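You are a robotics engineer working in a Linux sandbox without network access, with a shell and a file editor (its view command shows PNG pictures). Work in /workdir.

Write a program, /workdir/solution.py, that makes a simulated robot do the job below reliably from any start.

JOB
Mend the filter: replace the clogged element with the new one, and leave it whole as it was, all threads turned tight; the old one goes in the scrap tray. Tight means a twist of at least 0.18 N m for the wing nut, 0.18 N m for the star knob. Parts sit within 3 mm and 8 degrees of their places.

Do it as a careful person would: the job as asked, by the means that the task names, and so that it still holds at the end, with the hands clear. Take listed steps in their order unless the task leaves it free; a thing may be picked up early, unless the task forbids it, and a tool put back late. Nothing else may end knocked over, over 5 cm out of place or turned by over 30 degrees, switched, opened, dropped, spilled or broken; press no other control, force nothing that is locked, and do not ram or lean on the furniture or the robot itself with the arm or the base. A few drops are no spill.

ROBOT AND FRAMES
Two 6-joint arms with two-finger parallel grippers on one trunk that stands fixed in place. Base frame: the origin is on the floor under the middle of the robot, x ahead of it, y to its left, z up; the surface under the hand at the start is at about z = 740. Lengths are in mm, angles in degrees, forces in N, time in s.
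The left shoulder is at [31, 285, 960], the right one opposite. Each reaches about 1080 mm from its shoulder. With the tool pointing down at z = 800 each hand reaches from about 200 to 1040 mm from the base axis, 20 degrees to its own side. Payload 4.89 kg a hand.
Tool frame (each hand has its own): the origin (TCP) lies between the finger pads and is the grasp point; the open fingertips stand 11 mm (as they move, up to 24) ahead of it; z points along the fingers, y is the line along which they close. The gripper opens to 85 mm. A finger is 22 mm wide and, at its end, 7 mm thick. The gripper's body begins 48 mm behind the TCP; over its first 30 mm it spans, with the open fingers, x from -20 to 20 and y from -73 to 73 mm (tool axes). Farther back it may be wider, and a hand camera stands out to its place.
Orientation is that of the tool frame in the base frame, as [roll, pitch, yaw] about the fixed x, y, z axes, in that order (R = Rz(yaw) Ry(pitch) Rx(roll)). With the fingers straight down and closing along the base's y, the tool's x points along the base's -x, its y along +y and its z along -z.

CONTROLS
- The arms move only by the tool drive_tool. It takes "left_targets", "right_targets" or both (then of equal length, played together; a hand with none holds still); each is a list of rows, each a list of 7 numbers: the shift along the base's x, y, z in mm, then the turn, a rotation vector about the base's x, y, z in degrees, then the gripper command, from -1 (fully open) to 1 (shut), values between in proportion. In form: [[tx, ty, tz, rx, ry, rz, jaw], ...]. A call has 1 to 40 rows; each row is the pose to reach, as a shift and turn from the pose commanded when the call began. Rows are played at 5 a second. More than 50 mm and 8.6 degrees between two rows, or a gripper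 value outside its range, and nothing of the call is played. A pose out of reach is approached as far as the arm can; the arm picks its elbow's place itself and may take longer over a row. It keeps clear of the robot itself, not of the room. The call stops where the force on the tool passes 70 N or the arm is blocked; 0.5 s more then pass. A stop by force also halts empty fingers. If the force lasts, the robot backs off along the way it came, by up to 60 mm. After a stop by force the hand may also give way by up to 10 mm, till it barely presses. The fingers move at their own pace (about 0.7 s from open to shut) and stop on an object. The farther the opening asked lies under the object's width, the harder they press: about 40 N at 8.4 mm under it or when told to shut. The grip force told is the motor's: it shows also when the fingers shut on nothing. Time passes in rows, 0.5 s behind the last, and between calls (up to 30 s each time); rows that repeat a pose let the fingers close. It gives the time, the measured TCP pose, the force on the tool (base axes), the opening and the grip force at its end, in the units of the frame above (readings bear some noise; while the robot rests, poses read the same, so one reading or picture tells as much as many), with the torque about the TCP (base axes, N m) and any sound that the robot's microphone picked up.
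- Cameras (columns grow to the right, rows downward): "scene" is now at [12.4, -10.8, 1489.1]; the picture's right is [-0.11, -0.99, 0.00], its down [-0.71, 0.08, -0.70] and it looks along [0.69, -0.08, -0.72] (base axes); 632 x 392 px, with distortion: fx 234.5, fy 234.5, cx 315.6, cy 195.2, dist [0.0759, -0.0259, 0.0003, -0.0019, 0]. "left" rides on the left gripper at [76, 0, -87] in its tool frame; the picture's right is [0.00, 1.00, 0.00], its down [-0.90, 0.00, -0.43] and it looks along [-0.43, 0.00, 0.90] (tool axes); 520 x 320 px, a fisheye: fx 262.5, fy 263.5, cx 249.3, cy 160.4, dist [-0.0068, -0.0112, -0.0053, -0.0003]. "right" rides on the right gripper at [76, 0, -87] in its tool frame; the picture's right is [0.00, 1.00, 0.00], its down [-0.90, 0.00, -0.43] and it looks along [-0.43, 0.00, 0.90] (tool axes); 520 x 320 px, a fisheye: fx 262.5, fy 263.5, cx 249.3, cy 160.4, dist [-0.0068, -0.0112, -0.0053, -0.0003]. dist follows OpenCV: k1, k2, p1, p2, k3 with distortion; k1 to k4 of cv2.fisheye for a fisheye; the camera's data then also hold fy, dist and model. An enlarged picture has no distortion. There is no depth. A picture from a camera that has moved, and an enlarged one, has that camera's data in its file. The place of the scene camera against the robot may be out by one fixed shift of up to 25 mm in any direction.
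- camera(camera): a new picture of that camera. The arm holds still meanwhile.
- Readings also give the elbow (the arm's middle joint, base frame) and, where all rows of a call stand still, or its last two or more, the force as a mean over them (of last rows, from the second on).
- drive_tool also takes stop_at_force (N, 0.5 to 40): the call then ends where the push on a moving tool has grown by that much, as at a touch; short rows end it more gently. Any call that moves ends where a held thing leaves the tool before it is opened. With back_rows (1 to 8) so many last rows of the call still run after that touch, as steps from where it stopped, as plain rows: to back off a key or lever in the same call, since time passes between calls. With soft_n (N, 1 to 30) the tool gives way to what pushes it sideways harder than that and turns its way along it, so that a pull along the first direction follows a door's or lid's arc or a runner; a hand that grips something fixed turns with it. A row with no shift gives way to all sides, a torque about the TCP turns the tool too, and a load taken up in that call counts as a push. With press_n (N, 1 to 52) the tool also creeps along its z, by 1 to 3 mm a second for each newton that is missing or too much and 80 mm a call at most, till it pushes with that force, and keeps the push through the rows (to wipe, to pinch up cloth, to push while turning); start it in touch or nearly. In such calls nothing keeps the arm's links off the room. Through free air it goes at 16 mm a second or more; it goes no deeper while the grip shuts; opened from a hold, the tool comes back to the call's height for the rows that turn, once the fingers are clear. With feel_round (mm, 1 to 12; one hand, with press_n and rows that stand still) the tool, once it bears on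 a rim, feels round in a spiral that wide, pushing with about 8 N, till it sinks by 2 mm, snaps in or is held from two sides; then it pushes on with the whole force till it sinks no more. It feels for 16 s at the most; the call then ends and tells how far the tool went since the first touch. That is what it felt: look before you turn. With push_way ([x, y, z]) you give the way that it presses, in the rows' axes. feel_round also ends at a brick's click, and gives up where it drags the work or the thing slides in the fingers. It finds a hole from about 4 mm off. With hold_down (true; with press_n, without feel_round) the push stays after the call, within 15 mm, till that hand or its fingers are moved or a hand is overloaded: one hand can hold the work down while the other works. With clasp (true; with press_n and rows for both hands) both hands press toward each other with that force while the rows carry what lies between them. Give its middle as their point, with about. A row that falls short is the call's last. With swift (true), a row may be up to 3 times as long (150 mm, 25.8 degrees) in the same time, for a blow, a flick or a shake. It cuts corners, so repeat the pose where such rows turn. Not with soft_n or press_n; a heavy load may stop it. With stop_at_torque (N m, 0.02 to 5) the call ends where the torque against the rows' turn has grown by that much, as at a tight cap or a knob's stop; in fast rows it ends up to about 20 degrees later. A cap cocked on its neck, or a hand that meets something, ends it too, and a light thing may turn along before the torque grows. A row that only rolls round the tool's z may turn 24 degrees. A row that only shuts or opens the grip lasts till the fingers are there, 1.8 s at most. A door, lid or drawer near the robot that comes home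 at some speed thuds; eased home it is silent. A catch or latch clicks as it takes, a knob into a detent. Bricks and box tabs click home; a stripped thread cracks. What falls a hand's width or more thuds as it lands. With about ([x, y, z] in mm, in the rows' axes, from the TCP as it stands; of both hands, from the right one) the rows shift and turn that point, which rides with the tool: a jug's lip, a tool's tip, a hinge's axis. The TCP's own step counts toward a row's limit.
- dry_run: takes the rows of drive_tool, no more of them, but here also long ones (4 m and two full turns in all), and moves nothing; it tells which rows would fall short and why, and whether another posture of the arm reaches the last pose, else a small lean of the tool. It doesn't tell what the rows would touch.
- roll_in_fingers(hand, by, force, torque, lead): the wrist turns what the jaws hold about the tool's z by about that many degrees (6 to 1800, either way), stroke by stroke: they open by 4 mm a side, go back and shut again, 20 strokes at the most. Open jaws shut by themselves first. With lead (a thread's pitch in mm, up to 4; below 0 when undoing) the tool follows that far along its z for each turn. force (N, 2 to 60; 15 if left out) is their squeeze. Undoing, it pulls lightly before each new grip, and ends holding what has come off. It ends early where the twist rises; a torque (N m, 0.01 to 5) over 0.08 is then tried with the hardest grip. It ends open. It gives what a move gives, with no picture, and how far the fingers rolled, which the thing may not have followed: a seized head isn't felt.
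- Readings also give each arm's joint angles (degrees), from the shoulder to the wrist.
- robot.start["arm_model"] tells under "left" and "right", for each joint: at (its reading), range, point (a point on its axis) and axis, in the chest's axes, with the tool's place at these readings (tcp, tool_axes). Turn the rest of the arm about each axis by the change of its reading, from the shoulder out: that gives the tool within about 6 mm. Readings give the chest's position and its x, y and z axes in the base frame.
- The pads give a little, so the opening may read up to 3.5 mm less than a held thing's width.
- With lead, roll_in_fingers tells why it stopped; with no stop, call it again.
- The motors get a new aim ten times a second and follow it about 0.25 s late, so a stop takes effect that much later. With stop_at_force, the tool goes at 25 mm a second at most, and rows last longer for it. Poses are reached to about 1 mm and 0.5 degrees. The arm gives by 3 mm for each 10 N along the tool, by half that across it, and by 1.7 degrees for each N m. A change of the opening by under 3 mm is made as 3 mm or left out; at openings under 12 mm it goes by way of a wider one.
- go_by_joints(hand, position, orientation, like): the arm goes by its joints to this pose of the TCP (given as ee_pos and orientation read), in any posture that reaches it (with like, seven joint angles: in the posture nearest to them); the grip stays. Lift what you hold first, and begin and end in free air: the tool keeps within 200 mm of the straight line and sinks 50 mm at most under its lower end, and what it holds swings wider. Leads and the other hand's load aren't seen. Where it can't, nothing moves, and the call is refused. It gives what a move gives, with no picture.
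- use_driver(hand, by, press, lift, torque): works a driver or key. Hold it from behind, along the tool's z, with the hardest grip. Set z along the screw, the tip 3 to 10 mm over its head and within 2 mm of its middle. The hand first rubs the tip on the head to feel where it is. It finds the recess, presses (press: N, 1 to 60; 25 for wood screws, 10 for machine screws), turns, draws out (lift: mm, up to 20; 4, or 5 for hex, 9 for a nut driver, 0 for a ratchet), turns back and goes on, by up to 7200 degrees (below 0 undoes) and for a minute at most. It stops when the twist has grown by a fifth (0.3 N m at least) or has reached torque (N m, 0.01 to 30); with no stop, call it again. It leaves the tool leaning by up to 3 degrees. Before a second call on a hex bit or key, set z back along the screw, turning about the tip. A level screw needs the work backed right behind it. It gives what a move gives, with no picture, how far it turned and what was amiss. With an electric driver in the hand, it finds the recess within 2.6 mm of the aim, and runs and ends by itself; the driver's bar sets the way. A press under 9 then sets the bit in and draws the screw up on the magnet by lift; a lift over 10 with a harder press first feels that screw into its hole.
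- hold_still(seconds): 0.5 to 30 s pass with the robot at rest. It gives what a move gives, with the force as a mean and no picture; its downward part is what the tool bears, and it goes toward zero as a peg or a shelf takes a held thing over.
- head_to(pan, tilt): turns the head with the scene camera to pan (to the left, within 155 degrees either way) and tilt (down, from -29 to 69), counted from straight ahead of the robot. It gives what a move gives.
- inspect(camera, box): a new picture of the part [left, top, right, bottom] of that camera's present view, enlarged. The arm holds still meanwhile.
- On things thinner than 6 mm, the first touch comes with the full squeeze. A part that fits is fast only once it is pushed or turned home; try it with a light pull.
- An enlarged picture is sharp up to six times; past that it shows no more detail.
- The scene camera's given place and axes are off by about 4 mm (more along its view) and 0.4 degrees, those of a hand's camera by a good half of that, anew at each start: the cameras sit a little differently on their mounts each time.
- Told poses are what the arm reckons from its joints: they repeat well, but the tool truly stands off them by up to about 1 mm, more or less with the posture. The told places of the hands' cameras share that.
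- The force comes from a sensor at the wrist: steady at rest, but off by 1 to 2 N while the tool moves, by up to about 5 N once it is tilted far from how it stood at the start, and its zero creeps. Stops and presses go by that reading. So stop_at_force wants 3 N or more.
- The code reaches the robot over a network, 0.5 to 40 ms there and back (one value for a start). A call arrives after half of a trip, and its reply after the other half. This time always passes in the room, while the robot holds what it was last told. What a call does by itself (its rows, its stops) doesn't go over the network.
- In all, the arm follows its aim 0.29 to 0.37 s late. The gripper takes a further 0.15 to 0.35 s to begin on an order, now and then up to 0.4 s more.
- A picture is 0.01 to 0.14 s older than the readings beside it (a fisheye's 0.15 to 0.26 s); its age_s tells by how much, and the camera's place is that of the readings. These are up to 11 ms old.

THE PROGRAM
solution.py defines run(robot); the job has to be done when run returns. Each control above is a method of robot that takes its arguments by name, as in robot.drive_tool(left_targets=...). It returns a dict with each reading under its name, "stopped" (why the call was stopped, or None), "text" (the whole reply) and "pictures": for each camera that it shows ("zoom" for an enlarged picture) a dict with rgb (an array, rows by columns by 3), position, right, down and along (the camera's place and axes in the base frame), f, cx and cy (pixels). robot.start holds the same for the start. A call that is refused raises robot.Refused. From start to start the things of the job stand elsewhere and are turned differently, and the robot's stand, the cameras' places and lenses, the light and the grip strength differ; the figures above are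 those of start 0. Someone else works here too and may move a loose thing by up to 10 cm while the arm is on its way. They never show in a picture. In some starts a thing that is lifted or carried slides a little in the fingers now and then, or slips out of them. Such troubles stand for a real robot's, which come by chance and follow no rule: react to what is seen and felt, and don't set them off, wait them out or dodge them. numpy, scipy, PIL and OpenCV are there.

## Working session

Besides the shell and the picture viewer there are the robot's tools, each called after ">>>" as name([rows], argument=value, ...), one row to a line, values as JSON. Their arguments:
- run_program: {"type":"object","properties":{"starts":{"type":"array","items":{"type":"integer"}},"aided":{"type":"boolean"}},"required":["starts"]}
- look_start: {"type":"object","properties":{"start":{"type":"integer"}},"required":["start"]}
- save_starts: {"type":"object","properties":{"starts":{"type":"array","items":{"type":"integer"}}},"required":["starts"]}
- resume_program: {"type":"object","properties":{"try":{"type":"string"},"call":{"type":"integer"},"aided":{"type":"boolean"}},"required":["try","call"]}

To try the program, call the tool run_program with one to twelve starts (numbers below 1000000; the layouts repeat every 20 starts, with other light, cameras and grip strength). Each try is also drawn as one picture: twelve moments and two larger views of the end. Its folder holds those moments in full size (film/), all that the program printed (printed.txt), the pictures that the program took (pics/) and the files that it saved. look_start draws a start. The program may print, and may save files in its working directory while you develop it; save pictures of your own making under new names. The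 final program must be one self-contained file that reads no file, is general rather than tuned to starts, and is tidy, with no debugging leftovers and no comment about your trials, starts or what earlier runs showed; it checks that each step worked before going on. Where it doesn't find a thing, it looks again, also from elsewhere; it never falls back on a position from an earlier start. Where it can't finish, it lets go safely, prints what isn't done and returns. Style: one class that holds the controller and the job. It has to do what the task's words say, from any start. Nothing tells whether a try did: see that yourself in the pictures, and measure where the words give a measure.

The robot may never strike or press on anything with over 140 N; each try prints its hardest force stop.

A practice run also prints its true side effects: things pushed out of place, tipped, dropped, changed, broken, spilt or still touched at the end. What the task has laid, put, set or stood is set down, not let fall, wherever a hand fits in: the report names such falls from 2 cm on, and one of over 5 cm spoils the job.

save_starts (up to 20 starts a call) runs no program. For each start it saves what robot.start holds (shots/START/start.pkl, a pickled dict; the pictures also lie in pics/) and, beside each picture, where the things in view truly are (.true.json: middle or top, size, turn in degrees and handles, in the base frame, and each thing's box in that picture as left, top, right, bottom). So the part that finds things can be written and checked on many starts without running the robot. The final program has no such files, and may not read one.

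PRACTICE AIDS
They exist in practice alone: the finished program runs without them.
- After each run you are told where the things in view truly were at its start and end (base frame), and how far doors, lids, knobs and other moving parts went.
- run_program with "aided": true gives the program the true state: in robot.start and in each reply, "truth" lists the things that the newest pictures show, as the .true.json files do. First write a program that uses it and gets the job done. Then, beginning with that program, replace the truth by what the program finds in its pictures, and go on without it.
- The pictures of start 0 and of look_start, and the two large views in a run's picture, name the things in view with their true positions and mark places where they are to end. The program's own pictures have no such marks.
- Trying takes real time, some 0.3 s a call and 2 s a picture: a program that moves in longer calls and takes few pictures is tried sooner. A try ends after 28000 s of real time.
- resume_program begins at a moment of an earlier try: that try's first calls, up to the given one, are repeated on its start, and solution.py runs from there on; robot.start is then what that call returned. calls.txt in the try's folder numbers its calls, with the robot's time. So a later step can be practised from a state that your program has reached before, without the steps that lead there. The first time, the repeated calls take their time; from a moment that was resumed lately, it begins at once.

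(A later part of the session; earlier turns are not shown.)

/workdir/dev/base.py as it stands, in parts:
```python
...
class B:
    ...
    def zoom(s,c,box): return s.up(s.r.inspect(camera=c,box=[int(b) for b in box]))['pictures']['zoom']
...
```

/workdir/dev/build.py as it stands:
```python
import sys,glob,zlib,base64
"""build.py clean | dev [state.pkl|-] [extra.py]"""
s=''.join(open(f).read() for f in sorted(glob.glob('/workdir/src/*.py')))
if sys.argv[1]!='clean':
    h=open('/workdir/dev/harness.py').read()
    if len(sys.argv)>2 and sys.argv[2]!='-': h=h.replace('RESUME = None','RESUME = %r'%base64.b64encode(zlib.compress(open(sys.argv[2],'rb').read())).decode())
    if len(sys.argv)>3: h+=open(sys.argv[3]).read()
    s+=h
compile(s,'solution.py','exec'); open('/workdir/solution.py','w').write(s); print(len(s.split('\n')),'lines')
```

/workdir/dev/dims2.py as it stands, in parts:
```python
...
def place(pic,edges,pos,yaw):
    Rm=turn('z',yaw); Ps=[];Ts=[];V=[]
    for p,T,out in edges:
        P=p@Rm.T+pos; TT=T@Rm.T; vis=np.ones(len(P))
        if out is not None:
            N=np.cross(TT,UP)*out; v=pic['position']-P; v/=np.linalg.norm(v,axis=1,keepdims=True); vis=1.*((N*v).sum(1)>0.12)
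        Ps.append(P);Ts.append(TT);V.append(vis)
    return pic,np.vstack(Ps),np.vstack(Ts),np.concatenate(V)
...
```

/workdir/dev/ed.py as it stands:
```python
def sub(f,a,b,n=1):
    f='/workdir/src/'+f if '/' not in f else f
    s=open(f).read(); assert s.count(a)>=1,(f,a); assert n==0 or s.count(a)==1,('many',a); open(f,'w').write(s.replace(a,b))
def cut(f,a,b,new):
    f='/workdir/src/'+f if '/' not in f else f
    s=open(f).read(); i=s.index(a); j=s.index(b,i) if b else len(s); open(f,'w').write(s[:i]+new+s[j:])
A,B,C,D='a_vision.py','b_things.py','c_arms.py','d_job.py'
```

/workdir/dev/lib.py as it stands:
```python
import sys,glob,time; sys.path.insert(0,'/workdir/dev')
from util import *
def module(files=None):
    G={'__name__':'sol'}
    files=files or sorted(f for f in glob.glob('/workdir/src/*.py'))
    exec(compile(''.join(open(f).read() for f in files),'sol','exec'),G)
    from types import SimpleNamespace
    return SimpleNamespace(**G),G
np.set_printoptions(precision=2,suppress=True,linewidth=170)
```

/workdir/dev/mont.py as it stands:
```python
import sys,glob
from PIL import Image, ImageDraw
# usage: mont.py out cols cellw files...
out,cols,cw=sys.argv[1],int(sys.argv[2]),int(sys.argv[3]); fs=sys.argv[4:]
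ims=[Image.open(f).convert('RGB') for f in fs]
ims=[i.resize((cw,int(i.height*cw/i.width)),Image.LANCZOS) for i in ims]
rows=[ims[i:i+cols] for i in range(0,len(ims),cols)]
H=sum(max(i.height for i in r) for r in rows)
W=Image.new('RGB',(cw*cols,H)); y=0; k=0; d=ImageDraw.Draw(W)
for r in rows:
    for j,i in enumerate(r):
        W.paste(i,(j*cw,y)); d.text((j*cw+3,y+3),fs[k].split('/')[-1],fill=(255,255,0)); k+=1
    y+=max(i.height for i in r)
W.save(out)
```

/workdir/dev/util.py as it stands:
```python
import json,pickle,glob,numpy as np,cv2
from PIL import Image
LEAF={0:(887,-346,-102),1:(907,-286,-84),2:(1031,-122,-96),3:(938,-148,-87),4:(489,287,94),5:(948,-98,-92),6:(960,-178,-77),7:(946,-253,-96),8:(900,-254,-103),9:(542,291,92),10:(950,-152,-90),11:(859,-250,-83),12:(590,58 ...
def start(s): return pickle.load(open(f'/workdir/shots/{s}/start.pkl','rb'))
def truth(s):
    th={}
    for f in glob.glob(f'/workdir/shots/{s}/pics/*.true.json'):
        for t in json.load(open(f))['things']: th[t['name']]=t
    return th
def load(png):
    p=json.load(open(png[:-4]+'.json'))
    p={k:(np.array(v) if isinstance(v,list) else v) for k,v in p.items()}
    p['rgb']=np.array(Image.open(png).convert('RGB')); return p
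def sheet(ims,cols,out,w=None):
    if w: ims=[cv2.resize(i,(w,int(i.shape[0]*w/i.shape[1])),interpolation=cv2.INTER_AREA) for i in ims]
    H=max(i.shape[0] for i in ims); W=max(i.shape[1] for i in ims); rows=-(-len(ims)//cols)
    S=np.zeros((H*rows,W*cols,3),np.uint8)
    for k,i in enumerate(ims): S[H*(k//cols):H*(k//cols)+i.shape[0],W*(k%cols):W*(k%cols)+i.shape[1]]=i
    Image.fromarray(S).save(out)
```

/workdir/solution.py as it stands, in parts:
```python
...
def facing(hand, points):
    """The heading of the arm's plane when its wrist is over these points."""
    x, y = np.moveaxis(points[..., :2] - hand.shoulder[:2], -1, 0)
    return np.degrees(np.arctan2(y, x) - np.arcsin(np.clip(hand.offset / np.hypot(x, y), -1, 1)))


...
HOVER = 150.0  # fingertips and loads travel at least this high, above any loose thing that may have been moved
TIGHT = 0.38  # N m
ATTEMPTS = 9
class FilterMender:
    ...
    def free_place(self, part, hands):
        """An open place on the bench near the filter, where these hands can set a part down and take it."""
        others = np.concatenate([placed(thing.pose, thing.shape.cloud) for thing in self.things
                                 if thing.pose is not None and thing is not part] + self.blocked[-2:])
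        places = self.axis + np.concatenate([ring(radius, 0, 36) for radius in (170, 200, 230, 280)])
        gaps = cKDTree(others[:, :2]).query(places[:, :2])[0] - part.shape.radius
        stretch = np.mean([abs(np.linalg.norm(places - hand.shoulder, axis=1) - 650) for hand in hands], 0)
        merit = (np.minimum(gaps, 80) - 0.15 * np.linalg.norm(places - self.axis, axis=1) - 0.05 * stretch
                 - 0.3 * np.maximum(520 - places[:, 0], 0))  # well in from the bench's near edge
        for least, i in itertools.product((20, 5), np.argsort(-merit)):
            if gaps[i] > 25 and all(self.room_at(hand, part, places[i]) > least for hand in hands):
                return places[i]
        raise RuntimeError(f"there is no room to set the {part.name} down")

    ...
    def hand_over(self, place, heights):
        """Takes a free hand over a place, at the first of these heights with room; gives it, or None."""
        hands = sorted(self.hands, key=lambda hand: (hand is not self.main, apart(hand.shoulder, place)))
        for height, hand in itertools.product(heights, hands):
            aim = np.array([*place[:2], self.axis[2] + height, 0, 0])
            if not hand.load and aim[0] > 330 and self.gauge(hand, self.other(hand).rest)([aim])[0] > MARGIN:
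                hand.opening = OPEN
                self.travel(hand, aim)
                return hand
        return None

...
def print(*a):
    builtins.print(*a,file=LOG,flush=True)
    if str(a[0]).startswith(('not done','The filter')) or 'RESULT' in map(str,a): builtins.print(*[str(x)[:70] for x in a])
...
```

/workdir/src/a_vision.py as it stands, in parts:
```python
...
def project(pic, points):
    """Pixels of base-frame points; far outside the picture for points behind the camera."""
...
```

```bash
cd /workdir && cp -r src src_v4 && python3 - <<'EOF'
import sys; sys.path.insert(0,'dev')
from ed import *
sub(D,'TIGHT = 0.38  # N m','TIGHT = 0.44  # N m; well over what is asked, since a thread lets go at less than it was turned with')
sub(D,'''        for height, hand in itertools.product(heights, hands):
            aim = np.array([*place[:2], self.axis[2] + height, 0, 0])
''','''        for lean, height, hand in itertools.product((0, -25), heights, hands):
            aim = np.array([*place[:2], self.axis[2] + height, facing(hand, place) if lean else 0, lean])
''')
sub(D,'''        stretch = np.mean([abs(np.linalg.norm(places - hand.shoulder, axis=1) - 650) for hand in hands], 0)
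        merit = (np.minimum(gaps, 80) - 0.15 * np.linalg.norm(places - self.axis, axis=1) - 0.05 * stretch
                 - 0.3 * np.maximum(520 - places[:, 0], 0))  # well in from the bench's near edge
''','''        reaches = np.array([np.linalg.norm(places - hand.shoulder, axis=1) for hand in hands])
        stretch = (0.05 * abs(reaches - 650) + 0.4 * np.maximum(reaches - 850, 0)).mean(0)
        merit = (np.minimum(gaps, 80) - 0.15 * np.linalg.norm(places - self.axis, axis=1) - stretch
                 - 0.3 * np.maximum(520 - places[:, 0], 0))  # well in from the bench's near edge
''')
EOF
python3 dev/build.py clean; awk 'length>120{print FILENAME": "FNR}' solution.py; python3 -m pyflakes solution.py 2>&1 | head -5
python3 - <<'EOF'
import re,collections
s=open('/workdir/solution.py').read()
c=collections.Counter(re.findall(r'[A-Za-z_]\w*',s))
print([n for n in re.findall(r'def (\w+)',s)+re.findall(r'^([A-Z_]+) =',s,re.M)+re.findall(r'self\.(\w+)',s) if c[n]<2])
EOF
```

```text
1288 lines
python3.13: No module named pyflakes
['__init__']
```

>>> run_program(starts=[114,120,121,122,123,124,125,126,127,128,129,132], aided=false)

```text
start 114: the program ran to its end; ended at 963 s after 604 calls; force stops 0; side effects: none; picture: runs/048_start114/film.png
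truly, at the start (base frame, mm): new element middle [792.0, 276.0, 772.0], turned -162.0 degrees; filter hood middle [830.0, 80.0, 843.0], turned 90.0 degrees; star knob middle [830.0, 80.0, 919.0], turned 90.0 degrees; scrap top [750.0, -280.0, 744.0], turned 90.0 degrees; leaflet middle [523.0, 209.0, 873.0], turned 85.0 degrees; scrap tray middle [750.0, -280.0, 755.0], turned 90.0 degrees
truly, at the end (base frame, mm): filter hood middle [829.0, 80.0, 843.0], turned 60.0 degrees; star knob middle [830.0, 80.0, 919.0], turned 166.0 degrees; clogged element middle [748.0, -281.0, 776.0], turned 88.0 degrees; scrap top [750.0, -280.0, 744.0], turned 90.0 degrees; leaflet middle [523.0, 209.0, 873.0], turned 85.0 degrees
done: find the things
done: measure the filter
done: take the star knob off
done: take the hood off
done: take the wing nut off
done: take the retaining plate off
done: put the clogged element in the tray
done: fit the new element
done: fit the retaining plate
done: fit the wing nut
done: fit the hood
done: fit the star knob
done: see that the clogged element is still in the tray
The filter is mended.

start 120: the program ran to its end; ended at 926 s after 594 calls; force stops 0; side effects: none; picture: runs/048_start120/film.png
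truly, at the start (base frame, mm): new element middle [643.0, -267.0, 772.0], turned 146.0 degrees; filter hood middle [620.0, -130.0, 843.0], turned -90.0 degrees; star knob middle [620.0, -130.0, 919.0], turned -90.0 degrees; scrap top [700.0, 230.0, 744.0], turned -90.0 degrees
truly, at the end (base frame, mm): filter hood middle [621.0, -130.0, 843.0], turned -90.0 degrees; star knob middle [620.0, -130.0, 919.0], turned -22.0 degrees; clogged element middle [694.0, 233.0, 776.0], turned -179.0 degrees; scrap top [700.0, 230.0, 744.0], turned -90.0 degrees
done: find the things
done: measure the filter
done: take the star knob off
done: take the hood off
done: take the wing nut off
done: take the retaining plate off
done: put the clogged element in the tray
done: fit the new element
done: fit the retaining plate
done: fit the wing nut
done: fit the hood
done: fit the star knob
done: see that the clogged element is still in the tray
The filter is mended.

start 121: the program ran to its end; ended at 1523 s after 919 calls; force stops 0; side effects: none; picture: runs/048_start121/film.png
truly, at the start (base frame, mm): new element middle [634.0, -235.0, 772.0], turned -144.0 degrees; filter hood middle [620.0, -80.0, 843.0], turned -90.0 degrees; star knob middle [620.0, -80.0, 919.0], turned -90.0 degrees; scrap top [700.0, 280.0, 744.0], turned -90.0 degrees
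truly, at the end (base frame, mm): new element middle [621.0, -80.0, 812.0], turned -144.0 degrees; retaining plate middle [621.0, -80.0, 849.0], turned -90.0 degrees; filter hood middle [675.0, -380.0, 798.0], turned -51.0 degrees; wing nut middle [620.0, -80.0, 870.0], turned -5.0 degrees; star knob middle [591.0, 88.0, 753.0], turned -60.0 degrees; clogged element middle [701.0, 286.0, 776.0], turned 150.0 degrees; scrap top [700.0, 280.0, 744.0], turned -90.0 degrees
done: find the things
done: measure the filter
done: take the star knob off
done: take the hood off
done: take the wing nut off
done: take the retaining plate off
done: put the clogged element in the tray
done: fit the new element
done: fit the retaining plate
done: fit the wing nut
trouble: stopped in row 5 (right hand): the held thing left the tool; the commanded pose is now the measured one
trouble: the hood is not to be seen
trouble: the hood is not to be seen
trouble: the hood is not to be seen
trouble: the hood is not where it was
trouble: the hood is not where it was
trouble: the hood is not where it was
trouble: the hood is not where it was
trouble: the hood is not to be seen
not done: fit the hood; fit the star knob; see that the clogged element is still in the tray

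start 122: the program ran to its end; ended at 1057 s after 639 calls; force stops 0; side effects: none; picture: runs/048_start122/film.png
truly, at the start (base frame, mm): new element middle [763.0, -249.0, 772.0], turned -66.0 degrees; filter hood middle [720.0, 70.0, 843.0], turned -90.0 degrees; star knob middle [720.0, 70.0, 919.0], turned -90.0 degrees; scrap top [800.0, 430.0, 744.0], turned -90.0 degrees
truly, at the end (base frame, mm): filter hood middle [721.0, 70.0, 843.0], turned -90.0 degrees; star knob middle [720.0, 70.0, 919.0], turned -15.0 degrees; clogged element middle [800.0, 429.0, 776.0], turned -75.0 degrees; scrap top [800.0, 430.0, 744.0], turned -90.0 degrees
done: find the things
done: measure the filter
done: take the star knob off
trouble: stopped in row 5 (left hand): the held thing left the tool; the commanded pose is now the measured one
done: take the hood off
done: take the wing nut off
done: take the retaining plate off
done: put the clogged element in the tray
done: fit the new element
done: fit the retaining plate
done: fit the wing nut
done: fit the hood
done: fit the star knob
done: see that the clogged element is still in the tray
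The filter is mended.

start 123: the program ran to its end; ended at 968 s after 597 calls; force stops 0; side effects: none; picture: runs/048_start123/film.png
truly, at the start (base frame, mm): new element middle [665.0, -200.0, 772.0], turned 91.0 degrees; filter hood middle [620.0, -30.0, 843.0], turned -90.0 degrees; star knob middle [620.0, -30.0, 919.0], turned -90.0 degrees; scrap top [700.0, 330.0, 744.0], turned -90.0 degrees; scrap tray middle [700.0, 330.0, 755.0], turned -90.0 degrees
truly, at the end (base frame, mm): filter hood middle [621.0, -30.0, 843.0], turned -90.0 degrees; star knob middle [620.0, -30.0, 919.0], turned -73.0 degrees; clogged element middle [697.0, 333.0, 776.0], turned -91.0 degrees; scrap top [700.0, 330.0, 744.0], turned -90.0 degrees
done: find the things
done: measure the filter
done: take the star knob off
done: take the hood off
done: take the wing nut off
done: take the retaining plate off
done: put the clogged element in the tray
done: fit the new element
done: fit the retaining plate
done: fit the wing nut
done: fit the hood
done: fit the star knob
done: see that the clogged element is still in the tray
The filter is mended.

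start 124: the program ran to its end; ended at 1645 s after 857 calls; force stops 0; side effects: none; picture: runs/048_start124/film.png
truly, at the start (base frame, mm): new element middle [671.0, 304.0, 772.0], turned -136.0 degrees; filter hood middle [780.0, 30.0, 843.0], turned 90.0 degrees; star knob middle [780.0, 30.0, 919.0], turned 90.0 degrees; scrap top [700.0, -330.0, 744.0], turned 90.0 degrees; leaflet middle [489.0, 287.0, 873.0], turned 94.0 degrees; scrap tray middle [700.0, -330.0, 755.0], turned 90.0 degrees
truly, at the end (base frame, mm): new element middle [671.0, 304.0, 772.0], turned -136.0 degrees; retaining plate middle [681.0, -144.0, 750.0], turned 105.0 degrees; filter hood middle [563.0, -49.0, 803.0], turned 120.0 degrees; wing nut middle [859.0, 246.0, 750.0], turned -25.0 degrees; star knob middle [750.0, 197.0, 753.0], turned 180.0 degrees; clogged element middle [809.0, -138.0, 772.0], turned 90.0 degrees; scrap top [700.0, -330.0, 744.0], turned 90.0 degrees; leaflet middle [489.0, 287.0, 873.0], turned 94.0 degrees
done: find the things
done: measure the filter
done: take the star knob off
done: take the hood off
done: take the wing nut off
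done: take the retaining plate off
trouble: the clogged element does not go down on its place
trouble: the clogged element does not go down on its place
trouble: the clogged element does not go down on its place
trouble: the clogged element does not go down on its place
trouble: the clogged element does not go down on its place
trouble: the clogged element does not go down on its place
trouble: the clogged element does not go down on its place
trouble: the clogged element does not go down on its place
trouble: the clogged element does not go down on its place
not done: put the clogged element in the tray; fit the new element; fit the retaining plate; fit the wing nut; fit the hood; fit the star knob; see that the clogged element is still in the tray

start 125: the program ran to its end; ended at 1010 s after 632 calls; force stops 0; side effects: none; picture: runs/048_start125/film.png
truly, at the start (base frame, mm): new element middle [627.0, -263.0, 772.0], turned -169.0 degrees; filter hood middle [670.0, 20.0, 843.0], turned -90.0 degrees; star knob middle [670.0, 20.0, 919.0], turned -90.0 degrees; scrap top [750.0, 380.0, 744.0], turned -90.0 degrees; scrap tray middle [750.0, 380.0, 755.0], turned -90.0 degrees
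truly, at the end (base frame, mm): filter hood middle [671.0, 20.0, 843.0], turned -90.0 degrees; star knob middle [670.0, 20.0, 919.0], turned -72.0 degrees; clogged element middle [752.0, 380.0, 776.0], turned -90.0 degrees; scrap top [750.0, 380.0, 744.0], turned -90.0 degrees
done: find the things
done: measure the filter
done: take the star knob off
done: take the hood off
done: take the wing nut off
done: take the retaining plate off
done: put the clogged element in the tray
done: fit the new element
done: fit the retaining plate
done: fit the wing nut
done: fit the hood
done: fit the star knob
done: see that the clogged element is still in the tray
The filter is mended.

start 126: the program ran to its end; ended at 943 s after 596 calls; force stops 0; side effects: none; picture: runs/048_start126/film.png
truly, at the start (base frame, mm): new element middle [727.0, -138.0, 772.0], turned -59.0 degrees; filter hood middle [670.0, 20.0, 843.0], turned -90.0 degrees; star knob middle [670.0, 20.0, 919.0], turned -90.0 degrees; scrap top [750.0, 380.0, 744.0], turned -90.0 degrees
truly, at the end (base frame, mm): filter hood middle [669.0, 20.0, 843.0], turned -89.0 degrees; star knob middle [670.0, 20.0, 919.0], turned -73.0 degrees; clogged element middle [745.0, 383.0, 776.0], turned -90.0 degrees; scrap top [750.0, 380.0, 744.0], turned -90.0 degrees
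done: find the things
done: measure the filter
done: take the star knob off
done: take the hood off
done: take the wing nut off
done: take the retaining plate off
done: put the clogged element in the tray
done: fit the new element
done: fit the retaining plate
done: fit the wing nut
done: fit the hood
done: fit the star knob
done: see that the clogged element is still in the tray
The filter is mended.

start 127: the program ran to its end; ended at 967 s after 606 calls; force stops 0; side effects: none; picture: runs/048_start127/film.png
truly, at the start (base frame, mm): new element middle [609.0, -360.0, 772.0], turned -112.0 degrees; filter hood middle [670.0, -130.0, 843.0], turned -90.0 degrees; star knob middle [670.0, -130.0, 919.0], turned -90.0 degrees; scrap top [750.0, 230.0, 744.0], turned -90.0 degrees
truly, at the end (base frame, mm): filter hood middle [671.0, -130.0, 843.0], turned -90.0 degrees; star knob middle [670.0, -130.0, 919.0], turned -18.0 degrees; clogged element middle [746.0, 231.0, 776.0], turned 150.0 degrees; scrap top [750.0, 230.0, 744.0], turned -90.0 degrees
done: find the things
done: measure the filter
done: take the star knob off
done: take the hood off
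done: take the wing nut off
done: take the retaining plate off
done: put the clogged element in the tray
done: fit the new element
done: fit the retaining plate
done: fit the wing nut
done: fit the hood
done: fit the star knob
done: see that the clogged element is still in the tray
The filter is mended.

start 128: the program ran to its end; ended at 936 s after 585 calls; force stops 0; side effects: none; picture: runs/048_start128/film.png
truly, at the start (base frame, mm): new element middle [585.0, -451.0, 772.0], turned 20.0 degrees; filter hood middle [620.0, -130.0, 843.0], turned -90.0 degrees; star knob middle [620.0, -130.0, 919.0], turned -90.0 degrees; scrap top [700.0, 230.0, 744.0], turned -90.0 degrees; leaflet middle [900.0, -254.0, 873.0], turned -103.0 degrees; scrap tray middle [700.0, 230.0, 755.0], turned -90.0 degrees
truly, at the end (base frame, mm): filter hood middle [620.0, -129.0, 843.0], turned -89.0 degrees; star knob middle [620.0, -130.0, 919.0], turned -12.0 degrees; clogged element middle [700.0, 229.0, 776.0], turned -180.0 degrees; scrap top [700.0, 230.0, 744.0], turned -90.0 degrees
done: find the things
done: measure the filter
done: take the star knob off
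done: take the hood off
done: take the wing nut off
done: take the retaining plate off
done: put the clogged element in the tray
done: fit the new element
done: fit the retaining plate
done: fit the wing nut
done: fit the hood
done: fit the star knob
done: see that the clogged element is still in the tray
The filter is mended.

start 129: the program ran to its end; ended at 948 s after 600 calls; force stops 0; side effects: none; picture: runs/048_start129/film.png
truly, at the start (base frame, mm): new element middle [818.0, 309.0, 772.0], turned 63.0 degrees; filter hood middle [780.0, 30.0, 843.0], turned 90.0 degrees; star knob middle [780.0, 30.0, 919.0], turned 90.0 degrees; scrap top [700.0, -330.0, 744.0], turned 90.0 degrees; leaflet middle [542.0, 291.0, 873.0], turned 92.0 degrees
truly, at the end (base frame, mm): filter hood middle [780.0, 30.0, 843.0], turned 105.0 degrees; star knob middle [780.0, 30.0, 919.0], turned 165.0 degrees; clogged element middle [698.0, -335.0, 776.0], turned 90.0 degrees; scrap top [700.0, -330.0, 744.0], turned 90.0 degrees; leaflet middle [542.0, 291.0, 873.0], turned 92.0 degrees
done: find the things
done: measure the filter
done: take the star knob off
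done: take the hood off
done: take the wing nut off
done: take the retaining plate off
done: put the clogged element in the tray
done: fit the new element
done: fit the retaining plate
done: fit the wing nut
done: fit the hood
done: fit the star knob
done: see that the clogged element is still in the tray
The filter is mended.

start 132: the program ran to its end; ended at 964 s after 608 calls; force stops 0; side effects: none; picture: runs/048_start132/film.png
truly, at the start (base frame, mm): new element middle [673.0, 204.0, 772.0], turned -8.0 degrees; filter hood middle [830.0, 180.0, 843.0], turned 90.0 degrees; star knob middle [830.0, 180.0, 919.0], turned 90.0 degrees; scrap top [750.0, -180.0, 744.0], turned 90.0 degrees; leaflet middle [597.0, 500.0, 873.0], turned 90.0 degrees
truly, at the end (base frame, mm): filter hood middle [830.0, 180.0, 843.0], turned 89.0 degrees; star knob middle [830.0, 180.0, 919.0], turned 165.0 degrees; clogged element middle [750.0, -180.0, 776.0], turned 120.0 degrees; scrap top [750.0, -180.0, 744.0], turned 90.0 degrees; leaflet middle [597.0, 500.0, 873.0], turned 90.0 degrees
done: find the things
done: measure the filter
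done: take the star knob off
done: take the hood off
done: take the wing nut off
done: take the retaining plate off
done: put the clogged element in the tray
done: fit the new element
done: fit the retaining plate
done: fit the wing nut
done: fit the hood
done: fit the star knob
done: see that the clogged element is still in the tray
The filter is mended.
```

```bash
cd /workdir; cp solution.py sol_048.py; for s in 121 124; do echo $s; ls runs/048_start$s/pics | grep png | tail -70 | tr '\n' ' ' | sed 's/.png//g'; echo; done
```

```text
121
872_left 873_zoom 874_right 875_zoom 876_zoom 877_zoom 880_right 881_zoom 882_zoom 883_zoom 886_right 887_zoom 888_zoom 889_zoom 892_right 893_zoom 894_zoom 895_zoom 899_right 902_right 903_zoom 904_zoom 907_right 908_zoom 909_zoom 910_zoom 913_right 914_zoom 915_left 916_zoom 917_zoom 918_zoom 921_zoom 922_left 923_zoom 924_right 925_zoom 926_zoom 927_zoom 928_zoom 929_zoom 930_zoom 933_right 934_zoom 935_zoom 936_zoom 939_right 940_zoom 941_zoom 942_zoom 946_right 947_zoom 948_zoom 949_zoom 952_right 953_zoom 956_right 957_zoom 958_zoom 961_right 962_zoom 963_zoom 964_zoom 967_right 968_zoom 969_left 970_zoom 971_zoom 972_zoom 973_zoom 
124
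711_right 712_left 713_zoom 715_zoom 716_zoom 719_zoom 720_right 721_zoom 722_zoom 725_zoom 728_zoom 733_zoom 740_zoom 749_zoom 752_right 753_left 754_zoom 755_zoom 761_left 762_zoom 763_zoom 764_zoom 765_zoom 766_zoom 779_right 780_left 781_zoom 782_zoom 786_zoom 787_right 788_zoom 791_zoom 794_zoom 799_zoom 806_zoom 815_zoom 818_right 819_left 820_zoom 821_zoom 827_left 828_zoom 829_zoom 830_zoom 831_zoom 832_zoom 845_right 846_left 847_zoom 848_zoom 849_zoom 852_zoom 853_right 854_zoom 855_zoom 858_zoom 862_zoom 867_zoom 874_zoom 883_zoom 886_right 887_left 888_zoom 889_zoom 894_left 895_zoom 896_zoom 897_zoom 898_zoom 899_zoom 
```

View /workdir/runs/048_start121/film.png

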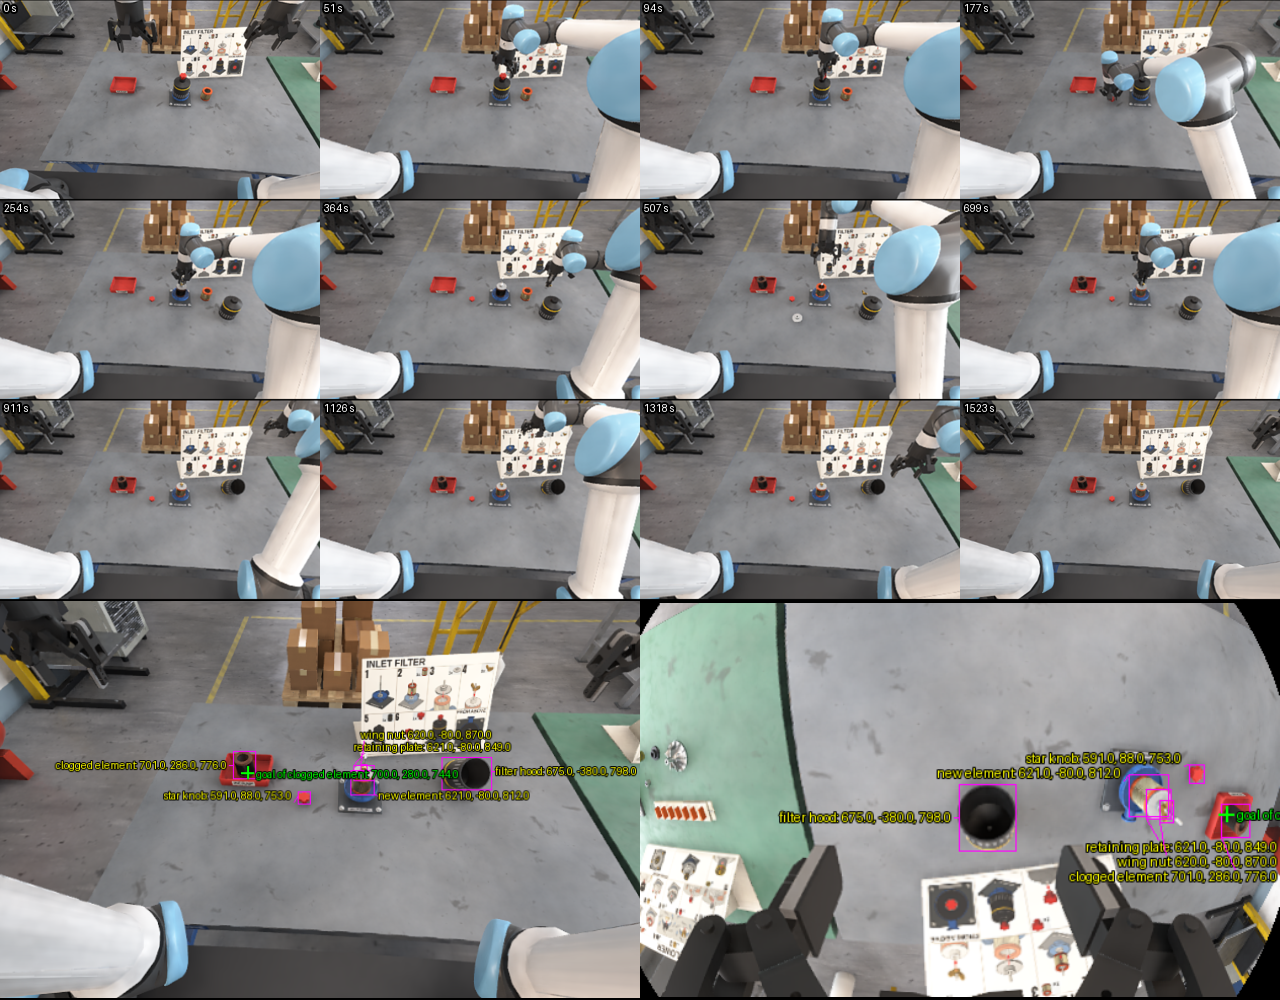

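View /workdir/runs/048_start124/film.png

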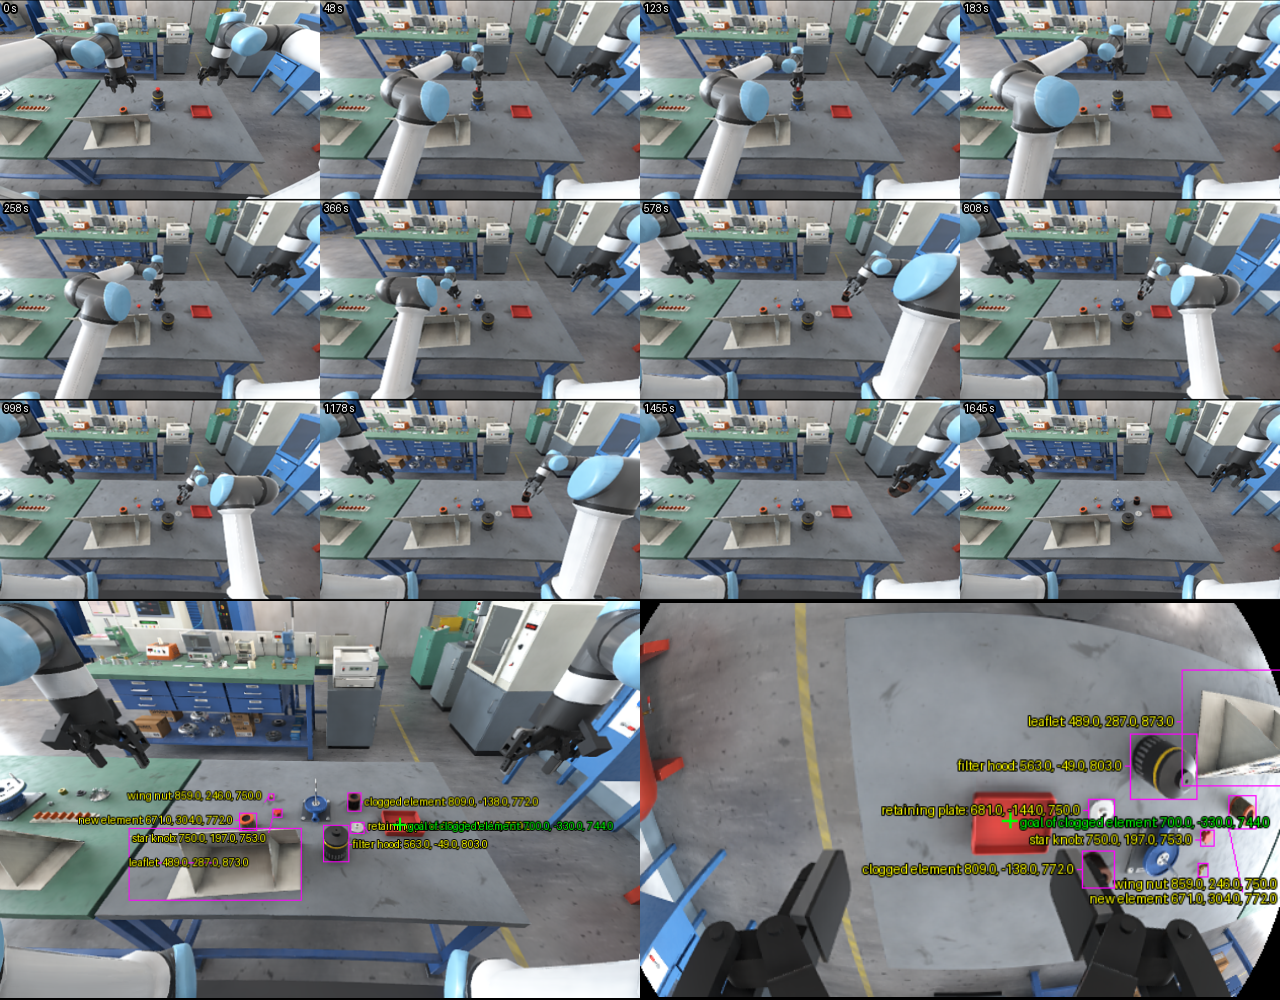

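```bash
cd /workdir && cat > /tmp/t.py <<'EOF'
import sys; sys.path.insert(0,'/workdir/dev')
from lib import *
S,G=module()
c=np.array([675,-380,798.]); L=[]
for f in sorted(glob.glob('/workdir/runs/048_start121/pics/*zoom.png')):
    if int(f.split('/')[-1][:3])<560: continue
    p=load(f); px=S.project(p,c); n=p['rgb'].shape[0]
    if abs(px-n/2).max()<0.2*n: L.append((round(float(np.linalg.norm(c-p['position']))),f.split('/')[-1],round(p['f']*45/np.linalg.norm(c-p['position']))))
print(sorted(L)[:14])
EOF
python3 /tmp/t.py; grep -n "new element" runs/045_start13/log.txt | head -3; python3 dev/build.py dev
```

```text
[(313, '615_zoom.png', 76), (313, '893_zoom.png', 76), (314, '569_zoom.png', 76), (314, '658_zoom.png', 76), (314, '700_zoom.png', 76), (314, '743_zoom.png', 76), (314, '793_zoom.png', 76), (314, '843_zoom.png', 76), (314, '947_zoom.png', 77), (376, '672_zoom.png', 83), (376, '807_zoom.png', 83), (377, '584_zoom.png', 83), (377, '630_zoom.png', 82), (377, '715_zoom.png', 83)]
6:[7 0]   match r new element [0.71] [818.96 -90.1  740.  ] -0 t0 err [-2.04 -3.1   0.  ] tilt 0
66:[316 479] STEP install new element
67:[323 491]   match r new element [0.71] [819.33 -88.11 740.  ] -0 t0 err [-1.67 -1.11  0.  ] tilt 0
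1417 lines
```

>>> run_program(starts=[124], aided=true)

```text
start 124: the program ran to its end; ended at 1389 s after 821 calls; force stops 0; side effects: none; picture: runs/049_start124/film.png
truly, at the start (base frame, mm): new element middle [671.0, 304.0, 772.0], turned -136.0 degrees; filter hood middle [780.0, 30.0, 843.0], turned 90.0 degrees; star knob middle [780.0, 30.0, 919.0], turned 90.0 degrees; scrap top [700.0, -330.0, 744.0], turned 90.0 degrees; leaflet middle [489.0, 287.0, 873.0], turned 94.0 degrees; scrap tray middle [700.0, -330.0, 755.0], turned 90.0 degrees
truly, at the end (base frame, mm): new element middle [671.0, 304.0, 772.0], turned -136.0 degrees; retaining plate middle [680.0, -144.0, 750.0], turned 105.0 degrees; filter hood middle [562.0, -49.0, 803.0], turned 120.0 degrees; wing nut middle [859.0, 246.0, 750.0], turned -24.0 degrees; star knob middle [751.0, 197.0, 753.0], turned 179.0 degrees; clogged element middle [813.0, -168.0, 772.0], turned 59.0 degrees; scrap top [700.0, -330.0, 744.0], turned 90.0 degrees; leaflet middle [489.0, 287.0, 873.0], turned 94.0 degrees
not done: put the clogged element in the tray; fit the new element; fi
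```

>>> save_starts(starts=[121])

```text
shots/121: start.pkl, pics/000_scene.true.json, pics/000_right.true.json, pics/000_left.true.json
```

```bash
cd /workdir; awk '/STEP scrap/,/STEP withdraw/' runs/049_start124/log.txt | sed -E 's/ +/ /g' | grep -E "clogged|touch|FIRM|laid" | grep -v NONE | cut -c1-140 | head -24; python3 dev/mont.py /tmp/m.png 3 400 runs/048_start121/pics/{615,672}_zoom.png $(ls runs/045_start13/pics/*zoom.png | head -12 | sed -n '3,6p')
```

```text
[277 405] STEP scrap clogged element
[284 416] match r clogged element [0.65] [780.79 31.11 784.7 ] -0 t0 err [0.79 1.11 4.7 ] tilt 0
[290 426] grasp r clogged element [782.95 23.06 847.7 -75. 25. ] z 847.7 yaw -75 F [-0.3 0.6 -0.5] Tz -0.03 w 58.1 g 28.6
[295 434] grip clogged element [0.65, 0.69] True moved [ 0.15 0.64 -0.32] tilt 0.1 foot [ 701.43 -332.53 889.64] err [0.42 1.53 4.64] tilt 0
[301 446] FIRM 23.1
[303 447] touch True +4.7 z 810.9 yaw -75 F [-0.7 0.5 -0.2] Tz -0.06 w 58.1 g 28.2
[304 447] grip clogged element [0.61, 0.67] True moved [-2.62 -0.09 -0.93] tilt 1.8 foot [ 702.02 -334.04 748.02] err [ 1.66 -0.08 4.01] til
trouble: the clogged element does not go down on its place
[328 522] laid clogged element tilt 0 low 4.3 [ 810.92 -145.58 806.6 -74.89 27.42] z 806.6 yaw -75 F [-0.2 0.6 -1. ] Tz -0.03 w 58.1 g 28.3
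[337 526] match r clogged element [0.64, 0.64] [ 810.19 -137.54 739.6 ] -0 t0 err [ 1.19 0.46 -0.4 ] tilt 0
[340 535] match r clogged element [0.63, 0.64] [ 811.07 -135.13 740.33] 9 t2 err [0.72 2.78 0.3 ] tilt 0
[343 535] match r clogged element [0.64, 0.66] [ 811.01 -135.24 740.34] 10 t2 err [0.64 2.75 0.31] tilt 0
[346 542] match r clogged element [0.64, 0.65] [ 810.73 -135.04 741.06] 6 t2 err [0.39 2.95 1.04] tilt 0
[349 547] match r clogged element [0.65, 0.65] [ 811.08 -138.09 741.41] 13 t1 err [1.7 0.43 1.41] tilt 0
[354 556] match r clogged element [0.65] [ 809.88 -137.1 741.41] -0 t0 err [0.88 0.9 1.41] tilt 0
[356 559] grasp r clogged element [ 814.94 -145.48 804.41 -62.36 25. ] z 804.4 yaw -62 F [-0.4 0.8 -0.7] Tz -0.04 w 57.4 g 28.2
[361 565] grip clogged element [0.68, 0.7] True moved [ 1.02 2.19 -2.23] tilt 0.4 foot [ 702.94 -333.68 891.51] err [0.95 0.51 3.51] tilt 0
[367 576] FIRM 22.2
[369 578] touch True +4.2 z 808.3 yaw -62 F [-0.3 0.6 -0.7] Tz -0.05 w 57.4 g 28.1
[370 578] grip clogged element [0.59, 0.67] True moved [-1.33 0.02 -0.79] tilt 1.8 foot [ 702.16 -335.65 747.95] err [1.71 0.22 3.94] tilt 0
trouble: the clogged element does not go down on its place
[394 636] laid clogged element tilt 0 low 5.0 [ 818.45 -176.67 804.7 -62.25 26.76] z 804.7 yaw -62 F [-0.3 1.1 -0.5] Tz -0.02 w 57.4 g 28.4
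[402 641] match r clogged element [0.63, 0.63] [ 815.92 -167.89 739.92] 3 t1 err [ 1.51 0.53 -0.09] tilt 0
[405 647] match r clogged element [0.63, 0.63] [ 813.56 -165.1 739.92] -0 t0 err [-0.44 2.9 -0.08] tilt 0
```

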